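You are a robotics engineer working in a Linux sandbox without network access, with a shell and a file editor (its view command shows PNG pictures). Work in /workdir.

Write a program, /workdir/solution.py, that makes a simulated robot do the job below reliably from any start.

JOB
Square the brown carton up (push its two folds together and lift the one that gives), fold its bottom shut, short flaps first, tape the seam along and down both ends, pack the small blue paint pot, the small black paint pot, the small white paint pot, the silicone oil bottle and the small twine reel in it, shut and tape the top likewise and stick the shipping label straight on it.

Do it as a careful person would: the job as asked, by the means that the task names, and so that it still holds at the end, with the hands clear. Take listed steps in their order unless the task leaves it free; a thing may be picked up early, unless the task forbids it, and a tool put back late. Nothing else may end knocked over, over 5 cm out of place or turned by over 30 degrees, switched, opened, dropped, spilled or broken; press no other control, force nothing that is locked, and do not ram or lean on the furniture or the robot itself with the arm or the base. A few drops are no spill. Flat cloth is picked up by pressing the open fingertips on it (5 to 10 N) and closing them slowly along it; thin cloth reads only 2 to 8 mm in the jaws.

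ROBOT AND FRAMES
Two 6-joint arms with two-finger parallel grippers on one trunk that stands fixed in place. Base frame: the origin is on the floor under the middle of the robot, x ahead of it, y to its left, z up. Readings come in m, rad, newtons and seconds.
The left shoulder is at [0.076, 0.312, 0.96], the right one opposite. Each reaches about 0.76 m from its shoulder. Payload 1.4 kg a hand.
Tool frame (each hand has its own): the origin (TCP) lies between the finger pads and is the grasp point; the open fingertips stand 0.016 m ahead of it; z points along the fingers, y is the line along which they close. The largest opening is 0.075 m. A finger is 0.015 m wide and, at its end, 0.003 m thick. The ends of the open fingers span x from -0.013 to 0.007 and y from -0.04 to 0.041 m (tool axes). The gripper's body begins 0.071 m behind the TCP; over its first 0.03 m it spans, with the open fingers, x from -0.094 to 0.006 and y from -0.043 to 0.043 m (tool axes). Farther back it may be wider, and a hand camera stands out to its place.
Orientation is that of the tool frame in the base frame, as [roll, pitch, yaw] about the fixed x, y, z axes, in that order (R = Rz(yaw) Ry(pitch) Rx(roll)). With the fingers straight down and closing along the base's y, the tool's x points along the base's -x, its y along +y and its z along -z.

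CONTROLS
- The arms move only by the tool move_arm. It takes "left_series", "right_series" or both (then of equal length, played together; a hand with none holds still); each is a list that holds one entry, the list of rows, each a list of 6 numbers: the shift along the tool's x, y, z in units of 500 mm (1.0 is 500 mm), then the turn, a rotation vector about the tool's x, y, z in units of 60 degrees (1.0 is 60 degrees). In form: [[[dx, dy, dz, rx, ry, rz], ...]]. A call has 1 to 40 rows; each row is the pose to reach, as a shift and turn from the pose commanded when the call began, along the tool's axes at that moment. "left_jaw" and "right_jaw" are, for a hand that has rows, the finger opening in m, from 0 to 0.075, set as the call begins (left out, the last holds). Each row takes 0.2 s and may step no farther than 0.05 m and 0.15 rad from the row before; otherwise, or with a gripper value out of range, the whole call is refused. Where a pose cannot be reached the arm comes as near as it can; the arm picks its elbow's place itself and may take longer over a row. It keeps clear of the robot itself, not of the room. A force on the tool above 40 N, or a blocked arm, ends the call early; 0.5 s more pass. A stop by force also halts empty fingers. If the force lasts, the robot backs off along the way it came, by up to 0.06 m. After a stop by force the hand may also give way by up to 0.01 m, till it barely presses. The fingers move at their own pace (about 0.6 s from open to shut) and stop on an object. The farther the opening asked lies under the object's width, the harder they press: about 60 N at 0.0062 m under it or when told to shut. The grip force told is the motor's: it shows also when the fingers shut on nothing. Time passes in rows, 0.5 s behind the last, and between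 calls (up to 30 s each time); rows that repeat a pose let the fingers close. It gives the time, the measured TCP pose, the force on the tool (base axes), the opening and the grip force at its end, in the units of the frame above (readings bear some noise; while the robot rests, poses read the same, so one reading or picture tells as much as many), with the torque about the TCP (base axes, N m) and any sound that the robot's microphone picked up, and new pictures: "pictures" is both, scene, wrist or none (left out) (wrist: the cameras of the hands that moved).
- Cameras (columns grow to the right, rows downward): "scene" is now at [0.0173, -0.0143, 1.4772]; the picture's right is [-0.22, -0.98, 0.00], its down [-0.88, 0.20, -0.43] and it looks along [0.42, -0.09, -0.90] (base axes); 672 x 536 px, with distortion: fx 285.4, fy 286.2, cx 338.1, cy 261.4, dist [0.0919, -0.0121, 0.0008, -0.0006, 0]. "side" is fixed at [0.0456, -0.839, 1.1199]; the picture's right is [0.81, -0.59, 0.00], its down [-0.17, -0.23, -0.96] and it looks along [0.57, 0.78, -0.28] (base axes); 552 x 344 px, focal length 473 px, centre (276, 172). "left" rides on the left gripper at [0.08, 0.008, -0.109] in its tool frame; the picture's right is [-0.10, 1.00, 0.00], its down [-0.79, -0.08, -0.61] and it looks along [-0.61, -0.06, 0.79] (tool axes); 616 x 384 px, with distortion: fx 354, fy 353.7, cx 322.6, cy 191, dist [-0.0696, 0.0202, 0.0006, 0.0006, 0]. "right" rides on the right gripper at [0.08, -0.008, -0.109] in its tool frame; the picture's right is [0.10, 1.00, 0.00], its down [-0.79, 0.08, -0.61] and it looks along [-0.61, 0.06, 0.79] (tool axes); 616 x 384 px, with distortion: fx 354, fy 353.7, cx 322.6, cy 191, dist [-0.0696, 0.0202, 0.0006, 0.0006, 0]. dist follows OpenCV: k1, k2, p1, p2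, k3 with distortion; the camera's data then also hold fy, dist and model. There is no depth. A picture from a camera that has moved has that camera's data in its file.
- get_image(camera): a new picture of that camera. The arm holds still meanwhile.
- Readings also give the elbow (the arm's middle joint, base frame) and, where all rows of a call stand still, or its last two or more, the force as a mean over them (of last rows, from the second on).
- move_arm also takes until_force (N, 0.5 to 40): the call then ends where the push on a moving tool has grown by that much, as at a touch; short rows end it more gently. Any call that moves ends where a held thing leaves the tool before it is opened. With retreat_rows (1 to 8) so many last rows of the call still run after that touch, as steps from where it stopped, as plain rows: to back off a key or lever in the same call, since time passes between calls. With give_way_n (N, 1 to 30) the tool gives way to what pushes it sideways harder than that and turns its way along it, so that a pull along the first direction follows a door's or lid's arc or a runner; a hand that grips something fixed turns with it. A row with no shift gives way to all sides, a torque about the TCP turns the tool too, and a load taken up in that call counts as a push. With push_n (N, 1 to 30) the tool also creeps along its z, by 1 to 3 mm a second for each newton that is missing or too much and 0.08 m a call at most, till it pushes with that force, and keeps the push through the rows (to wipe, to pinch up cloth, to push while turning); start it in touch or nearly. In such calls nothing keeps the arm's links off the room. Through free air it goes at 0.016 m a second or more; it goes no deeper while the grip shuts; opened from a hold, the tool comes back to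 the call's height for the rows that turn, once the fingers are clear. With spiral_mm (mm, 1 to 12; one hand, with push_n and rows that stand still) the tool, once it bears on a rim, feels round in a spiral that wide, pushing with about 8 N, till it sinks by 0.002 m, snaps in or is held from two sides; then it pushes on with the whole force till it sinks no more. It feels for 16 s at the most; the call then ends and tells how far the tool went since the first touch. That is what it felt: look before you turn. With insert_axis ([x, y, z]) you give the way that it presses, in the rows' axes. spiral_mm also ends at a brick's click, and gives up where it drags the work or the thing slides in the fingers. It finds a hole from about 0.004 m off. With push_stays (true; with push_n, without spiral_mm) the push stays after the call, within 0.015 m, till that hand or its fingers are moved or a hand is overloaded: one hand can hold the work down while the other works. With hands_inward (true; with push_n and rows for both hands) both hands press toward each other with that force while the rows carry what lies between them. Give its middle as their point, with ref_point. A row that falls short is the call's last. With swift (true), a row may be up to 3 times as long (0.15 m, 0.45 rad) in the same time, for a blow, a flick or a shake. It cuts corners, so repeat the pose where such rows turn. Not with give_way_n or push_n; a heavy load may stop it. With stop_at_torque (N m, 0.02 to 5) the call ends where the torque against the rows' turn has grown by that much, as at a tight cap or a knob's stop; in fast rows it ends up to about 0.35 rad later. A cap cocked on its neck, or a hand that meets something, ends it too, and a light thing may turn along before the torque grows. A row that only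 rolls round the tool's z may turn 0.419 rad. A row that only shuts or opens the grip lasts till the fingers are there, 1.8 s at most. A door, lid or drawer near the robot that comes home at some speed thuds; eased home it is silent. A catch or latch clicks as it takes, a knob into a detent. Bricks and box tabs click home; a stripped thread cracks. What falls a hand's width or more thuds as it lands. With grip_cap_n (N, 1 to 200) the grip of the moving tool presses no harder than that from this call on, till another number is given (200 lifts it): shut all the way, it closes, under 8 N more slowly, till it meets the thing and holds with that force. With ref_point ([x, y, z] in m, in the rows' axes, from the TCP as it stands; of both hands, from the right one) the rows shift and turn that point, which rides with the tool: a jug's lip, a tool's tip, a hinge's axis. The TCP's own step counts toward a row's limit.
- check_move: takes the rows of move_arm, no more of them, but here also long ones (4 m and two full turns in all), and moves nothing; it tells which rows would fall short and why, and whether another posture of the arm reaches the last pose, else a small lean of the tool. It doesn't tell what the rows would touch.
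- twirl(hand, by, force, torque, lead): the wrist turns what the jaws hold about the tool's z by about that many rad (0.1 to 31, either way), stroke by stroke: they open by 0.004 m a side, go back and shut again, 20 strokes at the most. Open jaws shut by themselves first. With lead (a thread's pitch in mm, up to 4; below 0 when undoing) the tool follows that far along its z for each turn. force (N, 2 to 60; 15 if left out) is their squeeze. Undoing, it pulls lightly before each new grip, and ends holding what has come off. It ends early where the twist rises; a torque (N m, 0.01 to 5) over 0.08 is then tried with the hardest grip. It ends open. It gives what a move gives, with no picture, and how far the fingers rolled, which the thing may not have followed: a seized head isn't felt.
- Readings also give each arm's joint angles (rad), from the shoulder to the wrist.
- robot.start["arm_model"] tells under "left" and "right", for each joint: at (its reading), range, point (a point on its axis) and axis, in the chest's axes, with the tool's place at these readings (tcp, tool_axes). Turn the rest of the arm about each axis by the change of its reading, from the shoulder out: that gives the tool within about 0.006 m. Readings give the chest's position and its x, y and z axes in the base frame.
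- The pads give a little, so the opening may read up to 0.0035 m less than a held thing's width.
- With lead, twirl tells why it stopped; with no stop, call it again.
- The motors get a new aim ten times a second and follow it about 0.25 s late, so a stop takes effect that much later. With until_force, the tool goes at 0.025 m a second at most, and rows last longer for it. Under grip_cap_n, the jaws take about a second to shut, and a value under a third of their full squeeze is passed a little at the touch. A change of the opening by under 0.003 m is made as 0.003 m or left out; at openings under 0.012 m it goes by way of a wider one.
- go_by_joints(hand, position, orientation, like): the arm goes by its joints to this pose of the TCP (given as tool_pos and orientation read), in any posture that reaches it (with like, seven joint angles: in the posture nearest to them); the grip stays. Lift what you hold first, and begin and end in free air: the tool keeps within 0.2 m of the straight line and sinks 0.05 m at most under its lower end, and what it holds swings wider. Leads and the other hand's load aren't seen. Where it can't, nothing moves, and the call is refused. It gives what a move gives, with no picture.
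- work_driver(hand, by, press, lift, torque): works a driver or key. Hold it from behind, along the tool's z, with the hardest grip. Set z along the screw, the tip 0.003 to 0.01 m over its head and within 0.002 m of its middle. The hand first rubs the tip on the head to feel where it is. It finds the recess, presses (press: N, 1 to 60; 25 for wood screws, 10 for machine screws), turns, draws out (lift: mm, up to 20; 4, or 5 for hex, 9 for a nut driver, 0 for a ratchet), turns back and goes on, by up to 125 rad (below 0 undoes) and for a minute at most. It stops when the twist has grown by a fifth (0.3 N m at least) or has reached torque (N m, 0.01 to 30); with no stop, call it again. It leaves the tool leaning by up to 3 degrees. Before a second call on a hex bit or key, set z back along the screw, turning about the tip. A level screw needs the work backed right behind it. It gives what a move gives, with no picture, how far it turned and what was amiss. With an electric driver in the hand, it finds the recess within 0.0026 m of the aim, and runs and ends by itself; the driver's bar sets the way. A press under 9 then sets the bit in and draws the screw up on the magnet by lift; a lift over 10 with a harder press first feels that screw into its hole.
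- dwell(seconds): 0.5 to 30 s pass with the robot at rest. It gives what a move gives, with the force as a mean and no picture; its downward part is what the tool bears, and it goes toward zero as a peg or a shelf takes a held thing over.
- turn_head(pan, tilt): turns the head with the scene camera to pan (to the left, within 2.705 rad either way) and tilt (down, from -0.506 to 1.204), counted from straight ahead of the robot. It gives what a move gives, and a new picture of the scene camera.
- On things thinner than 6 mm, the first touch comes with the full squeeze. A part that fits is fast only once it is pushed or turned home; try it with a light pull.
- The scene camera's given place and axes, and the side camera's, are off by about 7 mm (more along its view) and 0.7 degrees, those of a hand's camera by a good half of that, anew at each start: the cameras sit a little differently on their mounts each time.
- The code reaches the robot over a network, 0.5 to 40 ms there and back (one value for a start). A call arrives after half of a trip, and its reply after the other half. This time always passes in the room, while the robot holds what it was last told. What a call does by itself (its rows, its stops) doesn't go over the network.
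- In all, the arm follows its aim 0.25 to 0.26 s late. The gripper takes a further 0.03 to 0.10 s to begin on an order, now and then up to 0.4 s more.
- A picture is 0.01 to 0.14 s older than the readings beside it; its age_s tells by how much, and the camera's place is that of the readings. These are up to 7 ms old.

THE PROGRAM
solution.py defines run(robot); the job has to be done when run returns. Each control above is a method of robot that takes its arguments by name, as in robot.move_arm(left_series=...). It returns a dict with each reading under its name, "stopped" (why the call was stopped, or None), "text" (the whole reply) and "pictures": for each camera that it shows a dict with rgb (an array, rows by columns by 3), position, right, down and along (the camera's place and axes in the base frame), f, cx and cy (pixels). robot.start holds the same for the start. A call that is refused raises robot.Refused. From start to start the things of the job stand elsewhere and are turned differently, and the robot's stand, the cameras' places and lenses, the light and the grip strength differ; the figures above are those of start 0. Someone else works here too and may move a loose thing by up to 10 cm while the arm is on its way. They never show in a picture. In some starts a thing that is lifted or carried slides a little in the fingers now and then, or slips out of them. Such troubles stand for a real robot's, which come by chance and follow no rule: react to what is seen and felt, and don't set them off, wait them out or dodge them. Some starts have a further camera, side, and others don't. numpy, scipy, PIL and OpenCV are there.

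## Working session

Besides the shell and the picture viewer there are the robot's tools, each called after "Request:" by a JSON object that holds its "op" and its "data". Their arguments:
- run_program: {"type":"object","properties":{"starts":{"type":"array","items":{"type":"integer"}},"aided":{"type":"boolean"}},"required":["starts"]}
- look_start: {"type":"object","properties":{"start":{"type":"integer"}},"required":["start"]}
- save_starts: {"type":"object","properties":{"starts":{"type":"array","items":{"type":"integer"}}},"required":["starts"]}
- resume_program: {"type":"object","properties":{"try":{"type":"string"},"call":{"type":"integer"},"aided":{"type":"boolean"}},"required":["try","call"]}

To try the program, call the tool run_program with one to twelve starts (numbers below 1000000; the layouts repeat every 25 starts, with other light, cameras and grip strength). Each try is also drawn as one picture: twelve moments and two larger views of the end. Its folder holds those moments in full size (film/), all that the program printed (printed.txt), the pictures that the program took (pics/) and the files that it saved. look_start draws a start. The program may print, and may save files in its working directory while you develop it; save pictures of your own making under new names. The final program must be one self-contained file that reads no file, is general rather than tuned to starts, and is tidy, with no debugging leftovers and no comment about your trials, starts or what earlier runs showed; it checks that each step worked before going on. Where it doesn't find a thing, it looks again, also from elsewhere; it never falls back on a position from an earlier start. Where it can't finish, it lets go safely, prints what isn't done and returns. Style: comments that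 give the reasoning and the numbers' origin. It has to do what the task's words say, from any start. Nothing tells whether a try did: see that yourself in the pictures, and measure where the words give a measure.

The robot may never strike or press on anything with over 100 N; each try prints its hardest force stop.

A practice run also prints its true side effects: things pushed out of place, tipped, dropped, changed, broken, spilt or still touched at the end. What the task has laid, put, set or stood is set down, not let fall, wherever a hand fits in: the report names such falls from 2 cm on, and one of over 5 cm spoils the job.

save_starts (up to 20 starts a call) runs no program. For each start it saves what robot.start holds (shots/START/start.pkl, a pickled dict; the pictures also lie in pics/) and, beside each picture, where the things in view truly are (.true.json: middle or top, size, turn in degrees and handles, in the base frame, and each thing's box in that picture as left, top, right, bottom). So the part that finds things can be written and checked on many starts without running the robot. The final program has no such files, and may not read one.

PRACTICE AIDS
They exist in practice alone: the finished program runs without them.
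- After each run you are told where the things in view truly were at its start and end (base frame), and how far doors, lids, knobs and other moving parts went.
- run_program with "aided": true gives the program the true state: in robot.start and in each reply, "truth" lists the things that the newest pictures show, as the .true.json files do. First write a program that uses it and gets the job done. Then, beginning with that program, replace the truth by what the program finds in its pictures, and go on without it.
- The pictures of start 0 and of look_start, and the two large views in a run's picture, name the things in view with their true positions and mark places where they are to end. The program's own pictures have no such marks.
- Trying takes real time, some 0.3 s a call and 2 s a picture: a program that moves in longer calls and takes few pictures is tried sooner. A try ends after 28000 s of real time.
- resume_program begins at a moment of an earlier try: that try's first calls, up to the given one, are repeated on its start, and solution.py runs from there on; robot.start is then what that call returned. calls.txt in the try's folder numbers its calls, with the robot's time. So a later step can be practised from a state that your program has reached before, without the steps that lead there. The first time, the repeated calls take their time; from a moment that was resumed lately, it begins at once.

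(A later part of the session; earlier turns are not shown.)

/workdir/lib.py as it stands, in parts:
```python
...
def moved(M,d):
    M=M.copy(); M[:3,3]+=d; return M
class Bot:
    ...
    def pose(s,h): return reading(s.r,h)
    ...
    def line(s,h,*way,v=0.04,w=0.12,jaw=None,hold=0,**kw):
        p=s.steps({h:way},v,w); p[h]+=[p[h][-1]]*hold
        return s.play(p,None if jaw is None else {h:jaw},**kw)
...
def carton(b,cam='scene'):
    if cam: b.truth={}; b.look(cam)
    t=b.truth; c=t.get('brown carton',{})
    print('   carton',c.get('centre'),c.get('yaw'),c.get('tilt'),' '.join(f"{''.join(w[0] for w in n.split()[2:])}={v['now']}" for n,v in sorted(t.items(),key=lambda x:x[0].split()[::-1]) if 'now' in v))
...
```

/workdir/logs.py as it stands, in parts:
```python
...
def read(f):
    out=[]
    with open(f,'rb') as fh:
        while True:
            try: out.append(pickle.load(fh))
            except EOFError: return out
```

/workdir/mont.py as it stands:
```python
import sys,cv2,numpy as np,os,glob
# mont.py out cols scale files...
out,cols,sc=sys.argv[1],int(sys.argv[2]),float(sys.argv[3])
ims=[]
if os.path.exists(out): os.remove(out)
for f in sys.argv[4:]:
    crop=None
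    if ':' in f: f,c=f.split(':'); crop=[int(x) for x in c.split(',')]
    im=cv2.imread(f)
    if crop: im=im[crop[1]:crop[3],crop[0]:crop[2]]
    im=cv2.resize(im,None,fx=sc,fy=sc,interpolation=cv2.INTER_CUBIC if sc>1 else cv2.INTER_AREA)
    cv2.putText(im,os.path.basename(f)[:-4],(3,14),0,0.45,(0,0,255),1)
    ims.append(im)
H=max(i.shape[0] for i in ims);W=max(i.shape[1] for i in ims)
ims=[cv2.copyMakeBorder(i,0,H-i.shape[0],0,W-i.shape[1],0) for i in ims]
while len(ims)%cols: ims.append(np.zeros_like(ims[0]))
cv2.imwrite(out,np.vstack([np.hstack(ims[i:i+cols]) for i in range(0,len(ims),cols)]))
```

```bash
cd /workdir; R=$(ls -d runs/* | tail -1); cat $R/out.txt | sed 's/[a-z]*f=-\?0.[0-9]* //g'| cut -c1-170|head -50
```

```text
restored from /workdir/runs/021_start15/log.pkl
120 [  0.553 -35.965 122.203] [1.1, 1.8, 3.3]   carton [0.487, -0.174, 0.742] -91.0 0 bw=48.6 lw=131.4 rw=131.4
135 [  7.733 -22.498 114.762] [-1.4, -2.3, 8.2]   carton [0.495, -0.17, 0.742] -91.0 0 bw=45.0 rw=135.0
120 [  0.563 -48.12  107.532] [1.4, -0.8, 0.0]   carton [0.494, -0.17, 0.742] -91.0 0 bw=49.5 lw=130.5 rw=130.5
115 [ -1.864 -56.402 106.46 ] [0.1, 0.8, -0.3]   carton [0.494, -0.17, 0.742] -91.0 0 bw=52.1 lw=127.9 rw=127.9
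100 [ -6.054 -84.728 111.705] [0.1, -0.3, -1.2]   carton [0.494, -0.171, 0.742] -91.0 0 bw=64.4 lw=115.6 rw=115.6
85 [  -4.931 -114.932  119.679] [-2.4, 2.3, -0.3]   carton [0.494, -0.17, 0.742] -91.0 0 bw=79.9 lw=100.1 rw=100.1
65 [  -4.566 -150.677  109.366] [-1.5, 0.4, -0.5]   carton [0.494, -0.17, 0.742] -91.0 0 bw=95.5 lw=84.5 rw=84.5
45 [  -4.578 -180.979   88.339] [-1.4, 0.7, -0.1]   carton [0.494, -0.17, 0.742] -91.0 0 bw=95.9 lw=84.1 rw=84.1
90 [  -4.472 -106.766  127.277] [1.1, -1.5, 0.2]   carton [0.497, -0.146, 0.742] -91.0 0 bw=95.6 lw=84.4 rw=84.4
108 [ -4.758 -70.129 118.464] [1.4, -1.1, -0.1]   carton [0.499, -0.121, 0.742] -91.0 0 bw=89.9 lw=90.1 rw=90.1
120 [ -5.878 -51.608 108.534] [-1.1, -0.5, -0.4]   carton [0.499, -0.11, 0.742] -92.0 0 bw=85.9 lw=94.1 rw=94.1
150 [  0.081 -10.958  72.257] [0.6, 0.1, 1.3]   carton [0.503, -0.078, 0.742] -91.0 0 bw=75.6 lw=104.4 rw=104.4
135 [ -6.625 -27.329  79.139] [0.4, -0.9, -0.6]   carton [0.502, -0.077, 0.742] -92.0 0 bw=88.2 lw=91.8 rw=91.8
115 [ -9.849 -57.417  97.644] [-1.7, 0.6, -0.7]   carton [0.502, -0.077, 0.742] -92.0 0 bw=95.8 lw=84.2 rw=84.2
100 [ -6.996 -84.176 109.599] [-0.4, 0.9, -1.0]   carton [0.502, -0.077, 0.742] -92.0 0 bw=95.9 lw=84.1 rw=84.1
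85 [  -3.884 -113.782  120.373] [-1.4, 0.5, 1.4]   carton [0.502, -0.077, 0.742] -92.0 0 bw=95.9 lw=84.1 rw=84.1
65 [  -5.091 -151.211  109.629] [-1.5, 1.5, 1.0]   carton [0.502, -0.077, 0.742] -92.0 0 bw=95.9 lw=84.1 rw=84.1
45 [  -4.347 -182.794   87.229] [-0.9, 0.9, -0.3]   carton [0.502, -0.077, 0.742] -92.0 0 bw=95.9 lw=84.1 rw=84.1
90 [  -6.364 -107.323  126.841] [1.8, -1.6, -0.2]   carton [0.503, -0.053, 0.742] -92.0 0 bw=95.2 lw=84.8 rw=84.8
108 [ -2.549 -72.024 125.452] [2.0, -1.4, -0.3]   carton [0.507, -0.043, 0.742] -91.0 0 bw=83.5 lw=96.5 rw=96.5
120 [ -2.688 -59.921 106.116] [-1.0, -2.7, 1.1]   carton [0.504, -0.046, 0.742] -92.0 0 bw=74.0 lw=106.0 rw=106.0
162 [ -3.56  -42.481  78.302] [-14.5, -21.7, 24.4]   carton [0.494, -0.068, 0.75] -96.0 5 bw=45.0 rw=135.0
147 [ -1.785 -43.307  80.015] [-5.6, -11.8, 12.5]   carton [0.496, -0.067, 0.751] -96.0 5 bw=45.0 rw=135.0
115 [ -5.608 -58.782  98.383] [0.2, -0.2, -1.1]   carton [0.497, -0.049, 0.745] -96.0 1 bw=68.7 lw=111.3 rw=111.3
100 [ -8.506 -85.72  106.13 ] [-0.1, -0.4, -1.5]   carton [0.497, -0.049, 0.745] -96.0 1 bw=84.8 lw=95.2 rw=95.2
85 [  -8.642 -112.73   108.45 ] [-0.1, 0.8, -0.9]   carton [0.497, -0.049, 0.744] -96.0 1 bw=90.3 lw=89.7 rw=89.7
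65 [  -4.888 -150.811  109.58 ] [-1.0, -0.1, 0.5]   carton [0.497, -0.049, 0.744] -96.0 1 ltf=1.4 bw=90.4 lw=89.6 rw=89.6
45 [  -5.26 -181.96   88.13] [0.0, 0.5, 0.1]   carton [0.497, -0.049, 0.744] -96.0 1 ltf=1.4 bw=90.4 lw=89.6 rw=89.6
90 [  -5.456 -107.562  126.761] [1.0, -0.7, 0.1]   carton [0.495, -0.036, 0.745] -98.0 2 bw=90.2 lw=89.8 rw=89.8
108 [ -4.271 -74.72  124.366] [-0.2, -1.6, 1.7]   carton [0.492, -0.036, 0.745] -100.0 1 lbf=1.0 bw=73.4 lw=106.6 rw=106.6
```

```bash
cd /workdir; sed -n 55,60p runs/024_start15/calls.txt | tr '\n' ';'; python3 - <<'E'
s=open('runs/022_start15/solution.py').read()
s=s.replace("b.line('right',moved(b.pose('right'),[0,-0.04,0.0]),moved(b.pose('right'),[0,-0.12,0.0]),v=0.01); carton(b)","")
s=s.replace("[0.484-0.03,-0.156,0.822]","[0.494-0.03,-0.178,0.825]").replace("S('right',p+[0,0,0.06],0.04,30)","S('right',p+[0,0,0.03],0.05,30)").replace("-0.03,0.08]","-0.01,0.08]").replace("-0.02,-0.04,","-0.04,-0.02,")
open('solution.py','w').write(s)
E
```

```text
55 51.5 s get_image;56 52.8 s move_arm;57 52.8 s get_image;58 54.8 s move_arm;59 54.8 s get_image;60 56.1 s move_arm;
```

Request:
{"op": "resume_program", "data": {"try": "runs/024_start15", "call": 57, "aided": true}}

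```text
start 15: the program ran to its end; ended at 67 s after 25 calls; force stops 0; side effects: none; picture: runs/025_start15/film.png
truly, at the start (base frame, m): brown carton middle [0.475, -0.122, 0.742], turned -90.0 degrees; small blue paint pot middle [0.383, 0.095, 0.776], turned 95.0 degrees; brown carton inside top [0.43, -0.122, 0.821], turned -90.0 degrees; small black paint pot middle [0.366, 0.171, 0.776], turned 103.0 degrees; small white paint pot middle [0.349, 0.247, 0.776], turned 111.0 degrees; silicone oil bottle middle [0.454, 0.144, 0.783], turned 103.0 degrees; small twine reel middle [0.434, 0.232, 0.772], turned -77.0 degrees; shipping label middle [0.589, 0.14, 0.815], turned -90.0 degrees; brown carton left bottom flap middle [0.389, -0.094, 0.748], turned to 0.0 degrees (shut 90.0, open 0.0); brown carton front bottom flap middle [0.385, -0.122, 0.742], turned to 0.0 degrees (shut 90.0, open 0.0); brown carton left wall middle [0.475, -0.094, 0.748], turned to 2.0 degrees (shut 90.0, open 0.0); brown carton back bottom flap middle [0.385, -0.277, 0.751], turned to 0.0 degrees (shut 90.0, open 0.0); brown carton right bottom flap middle [0.389, -0.305, 0.744], turned to -0.0 degrees (shut 90.0, open 0.0); brown carton back wall middle [0.475, -0.277, 0.751], turned to 178.0 degrees (shut 90.0, open 0.0); brown carton right wall middle [0.475, -0.305, 0.744], turned to 2.0 degrees (shut 90.0, open 0.0); brown carton left top flap middle [0.561, -0.094, 0.748], turned to 0.0 degrees (shut 90.0, open 0.0)
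truly, at the end (base frame, m): brown carton middle [0.476, -0.141, 0.742], turned -99.0 degrees; small blue paint pot middle [0.377, 0.087, 0.776], turned 81.0 degrees; small black paint pot middle [0.366, 0.171, 0.776], turned 102.0 degrees; small white paint pot middle [0.349, 0.247, 0.776], turned 110.0 degrees; silicone oil bottle middle [0.454, 0.144, 0.783], turned 102.0 degrees; small twine reel middle [0.434, 0.232, 0.772], turned -78.0 degrees; shipping label middle [0.589, 0.14, 0.815], turned -90.0 degrees; brown carton left bottom flap middle [0.403, -0.05, 0.817], turned to 0.0 degrees (shut 90.0, open 0.0); brown carton left wall middle [0.488, -0.063, 0.817], turned to 68.8 degrees (shut 90.0, open 0.0); brown carton right wall middle [0.456, -0.274, 0.815], turned to 68.8 degrees (shut 90.0, open 0.0); brown carton right bottom flap middle [0.37, -0.261, 0.815], turned to -0.0 degrees (shut 90.0, open 0.0); brown carton back bottom flap middle [0.378, -0.182, 0.889], turned to 0.9 degrees (shut 90.0, open 0.0); brown carton back wall middle [0.467, -0.196, 0.89], turned to 111.2 degrees (shut 90.0, open 0.0); brown carton right top flap middle [0.541, -0.287, 0.815], turned to -0.0 degrees (shut 90.0, open 0.0); brown carton front bottom flap middle [0.387, -0.127, 0.742], turned to 0.1 degrees (shut 90.0, open 0.0); brown carton left top flap middle [0.573, -0.076, 0.817], turned to -0.0 degrees (shut 90.0, open 0.0)
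truly, parts that move: brown carton left bottom flap turns from 90 (shut) to 0 (open) degrees: 0 at the start, 0 to 0 on the way, 0 at the end; brown carton front bottom flap turns from 90 (shut) to 0 (open) degrees: 0 at the start, 0 to 0.1 on the way, 0.1 at the end; brown carton left wall turns from 90 (shut) to 0 (open) degrees: 2 at the start, 2 to 135 on the way, 68.8 at the end; brown carton back bottom flap turns from 90 (shut) to 0 (open) degrees: 0 at the start, 0 to 0.9 on the way, 0.9 at the end; brown carton right bottom flap turns from 90 (shut) to 0 (open) degrees: -0 at the start, -0 to -0 on the way, -0 at the end; brown carton back wall turns from 90 (shut) to 0 (open) degrees: 178 at the start, 45 to 178 on the way, 111.2 at the end; brown carton right wall turns from 90 (shut) to 0 (open) degrees: 2 at the start, 2 to 135 on the way, 68.8 at the end; brown carton left top flap turns from 90 (shut) to 0 (open) degrees: 0 at the start, 0 to 0 on the way, -0 at the end
```

```bash
cd /workdir; R=$(ls -d runs/* | tail -1); cat $R/out.txt | sed 's/[a-z]*f=-\?0.[0-9]* //g'| cut -c1-170|head -50;  python3 mont.py v/m.png 4 0.65 $(ls $R/pics/*side.png | tail -7)
```

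```text
restored from /workdir/runs/024_start15/log.pkl
   carton [0.494, -0.17, 0.742] -91.0 0 bw=95.9 lw=84.1 rw=84.1
[2] t57.1  left p [ 0.462 -0.036  0.839] err [4.1 0.6 9.4] [-0.4 -0.6 -0.2] F [1.4, 0.1, 0.9] o 0.0 38.4 
[2] t57.1  right p [ 0.453 -0.321  0.832] err [-3.6 -2.   2.2] [-0.7 -0.2  0.5] F [0.6, -1.6, -0.8] o 0.0 39.7 
   carton [0.494, -0.17, 0.742] -91.0 0 bw=95.9 lw=84.1 rw=84.1
[3] t58.3  left p [ 0.456 -0.063  0.846] err [ 4.2 16.7 -4.7] [1.8 0.6 2.1] F [-1.4, 4.9, 0.4] o 0.0 37.5 
[3] t58.3  right p [ 0.449 -0.295  0.834] err [ -0.3 -15.8  -3.7] [-2.6 -0.8 -1.2] F [1.4, -5.6, -0.8] o 0.0 39.5 
   carton [0.494, -0.163, 0.743] -92.0 0 bw=97.9 lw=82.1 rw=82.1
[4] t59.4  left p [ 0.458 -0.066  0.878] err [  7.2  13.3 -12.4] [1.7 0.4 2. ] F [-0.1, 2.3, -0.3] o 0.0 38.5 
[4] t59.4  right p [ 0.444 -0.29   0.869] err [ -5.2 -10.3  -8.7] [-2.7  0.1 -0.6] F [-0.5, -1.9, -1.1] o 0.0 39.3 
   carton [0.493, -0.157, 0.76] -94.0 10 bw=110.4 lw=69.6 rw=69.6
[5] t60.5  left p [ 0.436 -0.082  0.92 ] err [ 5.2  6.1 -9.7] [0.9 0.1 0.6] F [0.7, 1.2, -0.9] o 0.0 38.3 
[5] t60.5  right p [ 0.423 -0.293  0.91 ] err [-7.2 -3.  -8.2] [-1.6  1.   0.1] F [-0.1, -0.4, -2.2] o 0.0 38.9 
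   carton [0.481, -0.147, 0.768] -97.0 15 bw=121.5 lw=58.5 rw=58.5
[6] t62.5  left p [ 0.408 -0.095  0.97 ] err [-0.3  0.  -8.6] [0.6 0.1 0.1] F [0.3, 0.1, 0.3] o 0.0 38.4 
[6] t62.5  right p [ 0.405 -0.301  0.973] err [-6.   1.6  2.2] [-0.7 -0.9  0.9] F [-1.4, 1.1, -0.7] o 0.0 38.9 
   carton [0.476, -0.141, 0.742] -99.0 0 bw=110.2 lw=69.8 rw=69.8
[7] t64.4  left p [ 0.408 -0.094  0.986] err [ 1.1 -1.3  7.2] [-0.1 -1.2  0.1] F [-0.4, -0.3, 1.1] o 0.0 38.3 
[7] t64.4  right p [ 0.409 -0.303  0.98 ] err [-3.9  1.   9.1] [-0.2 -1.7  0.6] F [0.7, 0.2, 0.4] o 0.0 39.2 
   carton [0.476, -0.141, 0.742] -99.0 0 bw=110.2 lw=69.8 rw=69.8
[8] t65.8  left p [ 0.411 -0.097  0.927] err [ 2.9 -3.5  7.3] [ 0.  -1.   0.1] F [0.3, 0.5, 0.5] o 0.0 38.0 
[8] t65.8  right p [ 0.408 -0.303  0.92 ] err [-3.6  0.7  9.9] [ 0.  -1.1  0.5] F [0.2, 0.2, 0.6] o 0.0 39.3 
   carton [0.476, -0.141, 0.742] -99.0 0 bw=110.2 lw=69.8 rw=69.8
[9] t66.9  left p [ 0.417 -0.052  0.897] err [ 1.6 -2.7 -5.4] [-0.   0.1  0.2] F [0.5, -0.1, -0.5] o 0.0 38.3 
[9] t66.9  right p [ 0.411 -0.342  0.912] err [-4.7  4.4  8.6] [ 0.1 -0.8  0.5] F [-0.6, 2.5, 0.3] o 0.0 38.8 
   carton [0.476, -0.141, 0.742] -99.0 0 bw=111.2 lw=68.8 rw=68.8
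```

View /workdir/v/m.png

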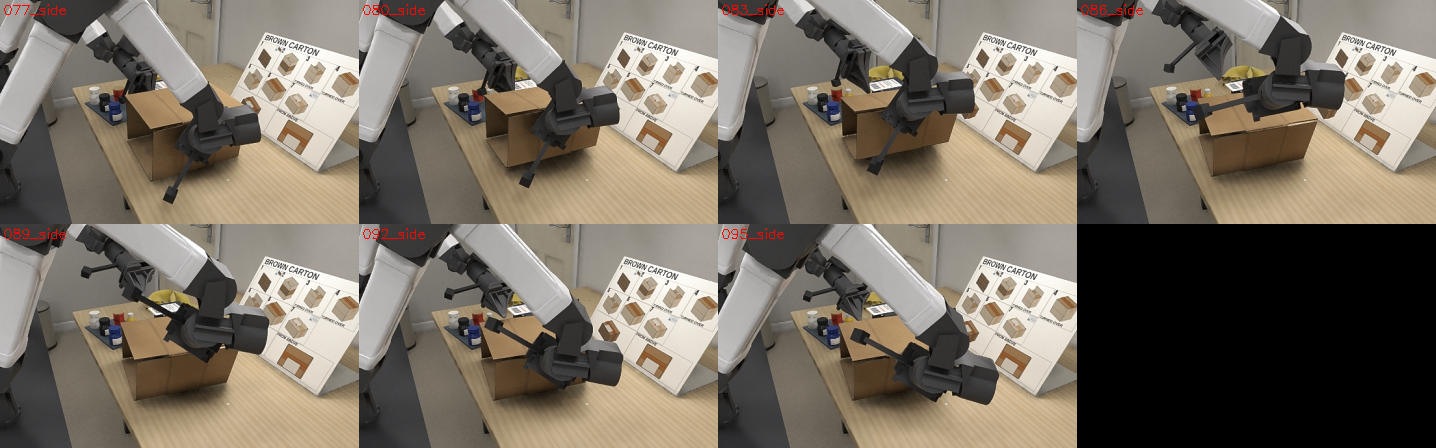

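```bash
cd /workdir; ls; cat kin.py; cat lib.py
```

```text
__pycache__
geo.py
kin.py
lib.py
logs.py
mont.py
pics
runs
s1.py
s2.py
s3.py
s4.py
s5.py
shots
solution.py
start0
stiff.py
top.py
tr.py
v
vis.py
import numpy as np
from scipy.spatial.transform import Rotation as Rot
SIDE={'left':-1,'right':1}
SH_Z=0.96; R0=0.02; L1=0.264; L2=0.25224; BEND=0.2402; L3=0.074
TCP=np.array([0.044,0,0.166])
LO=np.array([-2.583,-1.536,0.035,-1.536,0.035,-2.059]); HI=np.array([3.019,2.059,3.054,1.536,3.107,2.059])
UP=np.array([0,0,1.])
def unit(v):
    v=np.asarray(v,float); return v/np.linalg.norm(v)
def rot(axis,deg): return Rot.from_rotvec(unit(axis)*np.radians(deg)).as_matrix()
def Rx(d): return rot([1,0,0],d)
def Ry(d): return rot([0,1,0],d)
def Rz(d): return rot([0,0,1],d)
def T(p=(0,0,0),R=None):
    M=np.eye(4); M[:3,3]=p
    if R is not None: M[:3,:3]=R
    return M
def inv(M): return T(-M[:3,:3].T@M[:3,3],M[:3,:3].T)
def app(M,p): return np.asarray(p,float)@M[:3,:3].T+M[:3,3]
def axes(z,x):
    z=unit(z); x=np.asarray(x,float); x=unit(x-z*(x@z)); return np.c_[x,np.cross(z,x),z]
DOWN=np.diag([-1.,1,-1])
def links(h,q):
    s=SIDE[h]; az=s*q[0]; e=np.array([np.cos(az),np.sin(az),0]); t=np.array([-e[1],e[0],0])
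    d=lambda a:np.cos(a)*e+np.sin(a)*UP
    sh=np.array([0.06,-0.3*s,SH_Z])+R0*e
    a=np.pi/2-q[1]; el=sh+L1*d(a); w5=el+L2*d(a-q[2]+BEND); l=d(a-q[2]-q[3]); w6=w5+L3*l
    R=np.c_[np.cross(t,l),t,l]@Rx(np.degrees(s*(q[4]-np.pi/2)))@Rz(np.degrees(s*q[5]))
    return sh,el,w5,w6,T(w6+R@TCP,R)
def fk(h,q): return links(h,q)[4]
def ik(h,M):
    """joints and the smallest margin to a limit (rad; below 0: out of reach)"""
    s=SIDE[h]; R=M[:3,:3]; w6=M[:3,3]-R@TCP-[0.06,-0.3*s,SH_Z]
    az=np.arctan2(w6[1],w6[0]); e=np.array([np.cos(az),np.sin(az),0]); t=np.array([-e[1],e[0],0])
    z=R[:,2]; ph=np.arctan2(z[2],z@e)
    if ph>np.pi/2: ph-=2*np.pi
    l=np.cos(ph)*e+np.sin(ph)*UP
    r=w6@e-R0-L3*np.cos(ph); zz=w6[2]-L3*np.sin(ph); d=np.hypot(r,zz)
    c=(d*d-L1*L1-L2*L2)/(2*L1*L2); b=np.arccos(np.clip(c,-1,1))
    a=np.arctan2(zz,r)+np.arctan2(L2*np.sin(b),L1+L2*np.cos(b))
    N=np.c_[np.cross(t,l),t,l].T@R
    q=np.array([s*az,np.pi/2-a,b+BEND,a-b-BEND-ph,np.pi/2+s*np.arctan2(-N[1,2],N[2,2]),s*np.arctan2(-N[0,1],N[0,0])])
    m=min((q-LO).min(),(HI-q).min(),(L1+L2-0.005-d)*10)
    return q,m
def jac(h,q):
    M=fk(h,q); J=np.zeros((6,6))
    for i in range(6):
        d=np.zeros(6); d[i]=1e-5; N=fk(h,q+d)
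        J[:3,i]=(N[:3,3]-M[:3,3])/1e-5; J[3:,i]=Rot.from_matrix(N[:3,:3]@M[:3,:3].T).as_rotvec()/1e-5
    return J
import numpy as np, time, os, cv2, json, pickle
from kin import *
np.set_printoptions(precision=3,suppress=True,linewidth=200)
HANDS=('left','right')
def reading(r,h): return T(r[h+'_tool_pos'],Rot.from_euler('xyz',r[h+'_orientation']).as_matrix())
def gap(A,B):
    return np.linalg.norm(A[:3,3]-B[:3,3]),np.linalg.norm(Rot.from_matrix(A[:3,:3].T@B[:3,:3]).as_rotvec())
def blend(A,B,u):
    rv=Rot.from_matrix(A[:3,:3].T@B[:3,:3]).as_rotvec()
    return T(A[:3,3]*(1-u)+B[:3,3]*u,A[:3,:3]@Rot.from_rotvec(rv*u).as_matrix())
def moved(M,d):
    M=M.copy(); M[:3,3]+=d; return M
class Bot:
    def __init__(s,robot):
        s.robot=robot; s.r=robot.start; s.truth={}; s.pics={}; s.n=0; s.shorts=0
        s.note(s.r)
        s.cmd={h:reading(s.r,h) for h in HANDS}
    def note(s,r):
        if 'left_tool_pos' in r: s.r=r
        for t in r.get('truth') or []: s.truth[t['name']]=t
        s.pics.update(r.get('pictures') or {})
        return r
    def pose(s,h): return reading(s.r,h)
    def force(s,h): return np.array(s.r[h+'_ft_force'])
    def look(s,cam):
        s.note(s.robot.get_image(camera=cam)); return s.pics[cam]
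    def head(s,pan,tilt):
        s.note(s.robot.turn_head(pan=pan,tilt=tilt)); return s.pics['scene']
    def play(s,paths,jaws=None,**kw):
        """paths: hand -> list of row poses"""
        n=max(len(p) for p in paths.values())
        paths={h:list(p)+[p[-1]]*(n-len(p)) for h,p in paths.items()}
        pics=kw.pop('pictures',None)
        for i in range(0,n,40):
            a=dict(kw)
            if pics and i+40>=n: a['pictures']=pics
            for h,p in paths.items():
                I=inv(s.cmd[h]); rows=[]
                for M in p[i:i+40]:
                    D=I@M; rows.append([float(x) for x in np.r_[D[:3,3]/0.5,Rot.from_matrix(D[:3,:3]).as_rotvec()/(np.pi/3)]])
                a[h+'_series']=[rows]
                if jaws and h in jaws and i==0: a[h+'_jaw']=float(jaws[h])
            r=s.note(s.robot.move_arm(**a)); s.n+=1
            for h,p in paths.items():
                short=[k for k in r if k.startswith(h+' hand')]
                if short:
                    print('  SHORT',h,r[short[0]]); s.shorts+=1
                    if s.shorts>4: raise RuntimeError('short')
                s.cmd[h]=s.pose(h) if (r['stopped'] or short) else p[i:i+40][-1]
            with open('log.pkl','ab') as f: pickle.dump(dict(n=s.n,cmd={h:s.cmd[h].copy() for h in HANDS},r={k:v for k,v in r.items() if k!='pictures'},moved=list(paths)),f)
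            if r['stopped']: print('  STOP',r['stopped'][:95]); break
        return r
    def steps(s,ways,v=0.04,w=0.12):
        """ways: hand -> way points (equal number); rows played together"""
        out={h:[] for h in ways}; last={h:s.cmd[h] for h in ways}
        for k in range(len(next(iter(ways.values())))):
            n=max(int(np.ceil(max(g[0]/v,g[1]/w,1e-6))) for g in (gap(last[h],ways[h][k]) for h in ways))
            for h in ways:
                out[h]+=[blend(last[h],ways[h][k],(i+1)/n) for i in range(n)]; last[h]=ways[h][k]
        return out
    def line(s,h,*way,v=0.04,w=0.12,jaw=None,hold=0,**kw):
        p=s.steps({h:way},v,w); p[h]+=[p[h][-1]]*hold
        return s.play(p,None if jaw is None else {h:jaw},**kw)
    def both(s,L,R,v=0.04,w=0.12,jaws=None,**kw):
        return s.play(s.steps({'left':L,'right':R},v,w),jaws,**kw)
    def jpath(s,h,*way,v=0.045,w=0.14):
        out=[]; q0=np.clip(ik(h,s.cmd[h])[0],LO,HI); last=s.cmd[h]
        for M in way:
            q1,m=ik(h,M)
            if m<0: print('  UNREACHABLE',h,M[:3,3],q1,m)
            q1=np.clip(q1,LO+0.005,HI-0.005)
            fine=[fk(h,q0+(q1-q0)*u) for u in np.linspace(0,1,200)]
            for a,b in zip(fine,fine[1:]):
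                d,t=gap(last,b)
                if d>v or t>w: out.append(a); last=a
            out.append(fine[-1]); last=fine[-1]; q0=q1
        return out
    def swing(s,h,*way,jaw=None,**kw):
        return s.play({h:s.jpath(h,*way)},None if jaw is None else {h:jaw},**kw)
    def grip(s,h,jaw,rows=3,**kw): return s.play({h:[s.cmd[h]]*rows},{h:jaw},**kw)
    def show(s,h,tag=''):
        M=s.pose(h); C=s.cmd[h]
        print(f"[{s.n}] t{s.r['time']} {tag} {h} p",M[:3,3],'err',np.round((M[:3,3]-C[:3,3])*1000,1),np.round(np.degrees(Rot.from_matrix(M[:3,:3]@C[:3,:3].T).as_rotvec()),1),'F',s.r[h+'_ft_force'],'o',s.r[h+'_opening'],s.r[h+'_finger_force'],s.r.get('sound',''))
CAM={'left':([0.08,0.008,-0.109],[-0.10,1,0],[-0.61,-0.06,0.79]),'right':([0.08,-0.008,-0.109],[0.10,1,0],[-0.61,0.06,0.79])}
def cam_in_tool(h):
    p,r,a=CAM[h]; return T(p,axes(a,r))
def view_pose(h,eye,target,row=-0.25):
    """tool poses that put the hand camera at eye looking at target: the one with the best margin"""
    best=None
    for a in range(0,360,10):
        R=axes(np.subtract(target,eye),[0.01,1,0.02])@Rz(a)@Rx(np.degrees(row))
        M=T(eye,R)@inv(cam_in_tool(h)); q,m=ik(h,M)
        low=min(app(M,p)[2] for p in ([0,0.04,0.016],[0,-0.04,0.016],[-0.094,0.05,-0.07],[-0.094,-0.05,-0.07],[0.1,0,-0.11]))
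        sc=min(m,0.15)+min(low,0.86)
        if m>0 and (best is None or sc>best[0]): best=(sc,M,low)
    return best

def carton(b,cam='scene'):
    if cam: b.truth={}; b.look(cam)
    t=b.truth; c=t.get('brown carton',{})
    print('   carton',c.get('centre'),c.get('yaw'),c.get('tilt'),' '.join(f"{''.join(w[0] for w in n.split()[2:])}={v['now']}" for n,v in sorted(t.items(),key=lambda x:x[0].split()[::-1]) if 'now' in v))
def settle(b,h,M,n=1,**kw):
    for i in range(n):
        q=ik(h,b.cmd[h])[0]+ik(h,M)[0]-ik(h,b.pose(h))[0]
        b.line(h,fk(h,np.clip(q,LO+0.005,HI-0.005)),**kw)
def gun_truth(b,cam='scene'):
    b.truth.pop('red tape gun',0); b.look(cam); t=b.truth.get('red tape gun'); print('   gun',t and (t['centre'],t['handles'],t['yaw'],t['tilt']))
    if t: 
        d=np.subtract(t['centre'],t['handles'][0]); yaw=t['yaw']
        if d@(Rz(yaw)@[1,0,0])<0: yaw+=180
        return T(t['handles'][0],Rz(yaw))
def restore(b):
    import glob, logs
    t=b.r['time']
    if t==0: return
    for f in sorted(glob.glob('/workdir/runs/*/log.pkl'))[::-1]:
        L=[e for e in logs.read(f) if e['r']['time']<=t+0.01]
        if L and all(np.allclose(L[-1]['r'][h+'_tool_pos'],b.r[h+'_tool_pos'],atol=0.0015) for h in HANDS):
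            b.cmd=L[-1]['cmd']; print('restored from',f); return
    print('NOT RESTORED')
```

```bash
cd /workdir; cat geo.py; cat vis.py; cat solution.py; cat s3.py
```

```text
from kin import *
TABLE=0.74
# height over the TCP, farthest -x, thickness
FINGER=np.array([(-0.016,-0.012,0.003),(0,-0.022,0.007),(0.02,-0.038,0.012),(0.04,-0.058,0.018),(0.05,-0.075,0.023),(0.058,-0.097,0.028),(0.071,-0.097,0.028)])
def hand_points(o):
    P=[]
    for h in (-0.016,-0.008,0,0.01,0.02,0.03,0.04,0.05,0.058,0.071):
        x0=np.interp(h,FINGER[:,0],FINGER[:,1]); t=np.interp(h,FINGER[:,0],FINGER[:,2])
        for x in np.linspace(x0,0.006,2+int(-x0/0.025)):
            for y in (o/2,o/2+t): P+=[(x,y,-h),(x,-y,-h)]
    for x in (-0.088,-0.057,-0.025,0.006):
        for y in (-0.043,0,0.043): P+=[(x,y,-0.073),(x,y,-0.087)]
    for h in (0.105,0.125,0.145):
        for a in np.arange(8)*np.pi/4: P.append((-0.044+0.03*np.cos(a),0.03*np.sin(a),-h))
    P+=[(-0.095,y,-0.108) for y in (-0.015,0.015)]+[(x,0,-0.112) for x in (0.01,0.035,0.06)]
    P+=[(0.086+dx,dy,-0.117+dz) for dx,dz in ((0.017,0),(-0.017,0),(0,0.017),(0,-0.017)) for dy in (-0.02,0.02)]
    return np.array(P)
def arm_balls(h,q):
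    sh,el,w5,w6,M=links(h,q); l=unit(w6-w5); t=np.cross(UP,unit((w5-sh)*[1,1,0]+1e-9)); x5=np.cross(t,l)
    B=[(w6,0.036),(w6-0.05*x5,0.036),(w5,0.045),(w5-0.04*x5+0.03*l,0.035)]+[(el+(w5-el)*u,0.05) for u in (0,0.25,0.5,0.75)]+[(sh+(el-sh)*u,0.055) for u in (0.33,0.66)]
    return np.array([b[0] for b in B]),np.array([b[1] for b in B])
def box(M,size): return (inv(M),np.asarray(size,float)/2)
def distance(P,boxes):
    d=np.full(len(P),9.)
    for I,half in boxes:
        e=np.abs(app(I,P))-half; d=np.minimum(d,np.linalg.norm(np.maximum(e,0),axis=1)+np.minimum(e.max(1),0))
    return d
def clearance(h,M,o,boxes,skip=0.0,q=None):
    P=hand_points(o); P=P[P[:,2]<=0.0161-skip]
    if q is None: q=ik(h,M)[0]
    C,r=arm_balls(h,q)
    return min(distance(app(M,P),boxes).min(),(distance(C,boxes)-r).min())
def aim(head,tilt,roll=0):
    """tool z leans by tilt from straight down toward the compass heading head; roll 0: camera underneath"""
    return Rz(head)@Ry(-tilt)@DOWN@Rz(roll)
KP=np.array([80,80,80,10,10,10.])
def pressed(h,M,F,at=(0,0,0)):
    q=ik(h,M)[0]; F=np.asarray(F,float)
    return fk(h,q+jac(h,q).T@np.r_[F,np.cross(M[:3,:3]@np.asarray(at,float),F)]/KP)
ROLLER=np.array([0.234,-0.032,0]); GUN_COM=np.array([0.115,0.012,0]); GUN_W=3.7
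def gun_grip(beta,rev,gx=0.03,gz=-0.002):
    z=np.array([np.sin(np.radians(beta)),0,-np.cos(np.radians(beta))])
    return T([gx,0,gz],axes(z,[1 if rev else -1,0,0.0]))
def gun_at(c,u,al):
    a=np.radians(al); x=-UP*np.cos(a)-u*np.sin(a); y=-u*np.cos(a)+UP*np.sin(a)
    R=np.c_[x,y,np.cross(x,y)]; return T(c-R@ROLLER,R)
def loaded(h,M,g): return pressed(h,M,[0,0,GUN_W],app(inv(g),GUN_COM))
HL,HW,HH,FLAP=0.1055,0.078,0.0505,0.076
def carton_boxes(C,top=0,bottom=0):
    """carton frame: x along the seam's normal (width), y along the seam, z from bottom to top; walls and straight flaps as thin plates"""
    z0=-HH-(FLAP if bottom==0 else 0); z1=HH+(FLAP if top==0 else 0); m=(z0+z1)/2; hgt=z1-z0
    return [box(C@T([s*HW,0,m]),[0.003,2*HL,hgt]) for s in (1,-1)]+[box(C@T([0,s*HL,m]),[2*HW,0.003,hgt]) for s in (1,-1)]
TABLE_BOX=box(T([0.7,0,0.64]),[0.8,1.6,0.2])
def flap_grip(end,normal,s,gamma,flip,depth=0.018):
    n=np.array(normal,float); a=np.array([0,0,-end*1.]); t=np.cross(n,a)
    p=n*(HL if normal[1] else HW)+t*s-a*(HH+FLAP-depth)
    z=a*np.cos(np.radians(gamma))+t*np.sin(np.radians(gamma))
    return T(p,np.c_[np.cross(n*flip,z),n*flip,z])
import numpy as np, cv2, json
from kin import *
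def load(f):
    d=json.load(open(f.replace('.png','.json'))); d['rgb']=cv2.imread(f)[:,:,::-1].copy(); return d
def cam_pose(c):
    R=np.c_[c['right'],c['down'],c['along']]; U,_,V=np.linalg.svd(R); return T(c['position'],U@V)
def project(c,P,M=None):
    q=app(inv(cam_pose(c) if M is None else M),P); z=np.maximum(q[...,2],1e-4); x=q[...,0]/z; y=q[...,1]/z
    k1,k2,p1,p2,_=c.get('dist',[0]*5); r=np.minimum(x*x+y*y,4); k=1+k1*r+k2*r*r
    return np.stack([c['cx']+c['f']*(x*k+2*p1*x*y+p2*(r+2*x*x)),c['cy']+c.get('fy',c['f'])*(y*k+p1*(r+2*y*y)+2*p2*x*y)],-1)
def ray(c,uv,M=None):
    K=np.array([[c['f'],0,c['cx']],[0,c.get('fy',c['f']),c['cy']],[0,0,1]])
    uv=np.asarray(uv,float); n=cv2.undistortPoints(uv.reshape(-1,1,2),K,np.array(c.get('dist',[0.]*5),float)).reshape(uv.shape)
    return np.concatenate([n,np.ones(n.shape[:-1]+(1,))],-1)@(cam_pose(c) if M is None else M)[:3,:3].T
def on_plane(c,uv,z,M=None):
    d=ray(c,uv,M); p=(cam_pose(c) if M is None else M)[:3,3]; return p+d*((z-p[2])/d[...,2:3])
def rectify(c,F,xr,yr,res,M=None):
    """picture of the plane z=0 of frame F: rows run along -x, columns along -y"""
    X,Y=np.meshgrid(np.arange(xr[1],xr[0],-res),np.arange(yr[1],yr[0],-res),indexing='ij')
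    uv=project(c,app(F,np.stack([X,Y,0*X],-1)),M).astype(np.float32)
    return cv2.remap(c['rgb'],uv[...,0],uv[...,1],cv2.INTER_CUBIC)
def grid(im,xr,yr,res,step=0.02):
    im=im[:,:,::-1].copy(); o=im.copy()
    for x in np.arange(np.ceil(xr[0]/step)*step,xr[1],step):
        r=int(round((xr[1]-x)/res)); cv2.line(o,(0,r),(im.shape[1],r),(255,255,255),1); cv2.putText(im,'%d'%round(x*1000),(0,r-2),0,0.35,(255,0,0),1)
    for y in np.arange(np.ceil(yr[0]/step)*step,yr[1],step):
        r=int(round((yr[1]-y)/res)); cv2.line(o,(r,0),(r,im.shape[0]),(255,255,255),1); cv2.putText(im,'%d'%round(y*1000),(r+1,10),0,0.35,(255,0,0),1)
    return cv2.addWeighted(im,0.75,o,0.25,0)
import sys; sys.path.insert(0,'/workdir')
from lib import *
from s5 import *
def run(robot):
    sys.stdout=open('out.txt','w',buffering=1)
    b=Bot(robot); restore(b)
    def S(h,p,out,roll,F=0,yaw=0):
        s=-SIDE[h]; n=Rz(yaw)@[0,s,0]
        return pressed(h,moved(sq(h,p,yaw,28,25,roll),n*out),-n*F+UP*0.5*(F>0),[-0.003,0,0.016])
    def go(p,out,a,F=0,yaw=0,v=0.02,**k):
        b.both([S('left',p,out,-a,F,yaw)],[S('right',p,out,30+a,F,yaw)],v=v,**k); b.show('left'); b.show('right'); carton(b)
    carton(b)
    
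    p=np.array([0.494-0.03,-0.178,0.825])
    b.play({'left':b.jpath('left',S('left',p+[0,0,0.06],0.03,0)),'right':b.jpath('right',S('right',p+[0,0,0.03],0.05,30))},{'left':0,'right':0})
    go(p,0.02,0); go(p,0,0,5); b.look('side')
    go(p+[0,0,0.04],0,0,5); b.look('side')
    go(p+[-0.02,-0.01,0.08],0,0,5); b.look('side')
    go(p+[-0.04,-0.02,0.13],0,45,5); b.look('side')
    go(p+[-0.04,-0.02,0.13],0,90,5); b.look('side')
    go(p+[-0.04,-0.02,0.07],0,90,5); b.look('side')
    go(p+[-0.04,-0.02,0.07],0.03,90,0); b.look('side')
from geo import *
import itertools
def lying(x,y,yaw,near):  # near: end toward the robot
    return T([x,y,TABLE+HW+0.002],Rz(yaw)@Ry(-90*near))
def standing(x,y,yaw,up): return T([x,y,TABLE+HH+FLAP],Rz(yaw)@(np.eye(3) if up>0 else Ry(180)))
def score(h,C,g):
    M=C@g; q,m=ik(h,M)
    if m<0: return m
    c=clearance(h,M,0.03,carton_boxes(C)+[TABLE_BOX],q=q)
    return m if c>0.004 else -5
if __name__=='__main__':
 for h in ('right','left'):
    res=[]
    for end,n,gamma,flip in itertools.product((-1,),((1,0,0),(-1,0,0),(0,1,0),(0,-1,0)),range(-90,91,10),(1,-1)):
      half=HW if n[1] else HL
      for s in (-(half-0.025),-0.02,0.02,half-0.025):
        g=flap_grip(end,n,s,gamma,flip)
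        a=score(h,lying(0.481,-0.114,1,-1),g)
        if a<0: continue
        e=[(score(h,standing(0.42,-0.18,yw,-1),g),yw) for yw in range(-180,180,15)]
        ok=[yw for m,yw in e if m>0.08]
        res.append((min(a,max(e)[0]),n,round(s,3),gamma,flip,'start',round(a,2),ok))
    res.sort(key=lambda r:-r[0]); print(h)
    for r in res[:16]: print('  ',round(r[0],2),*r[1:])
```

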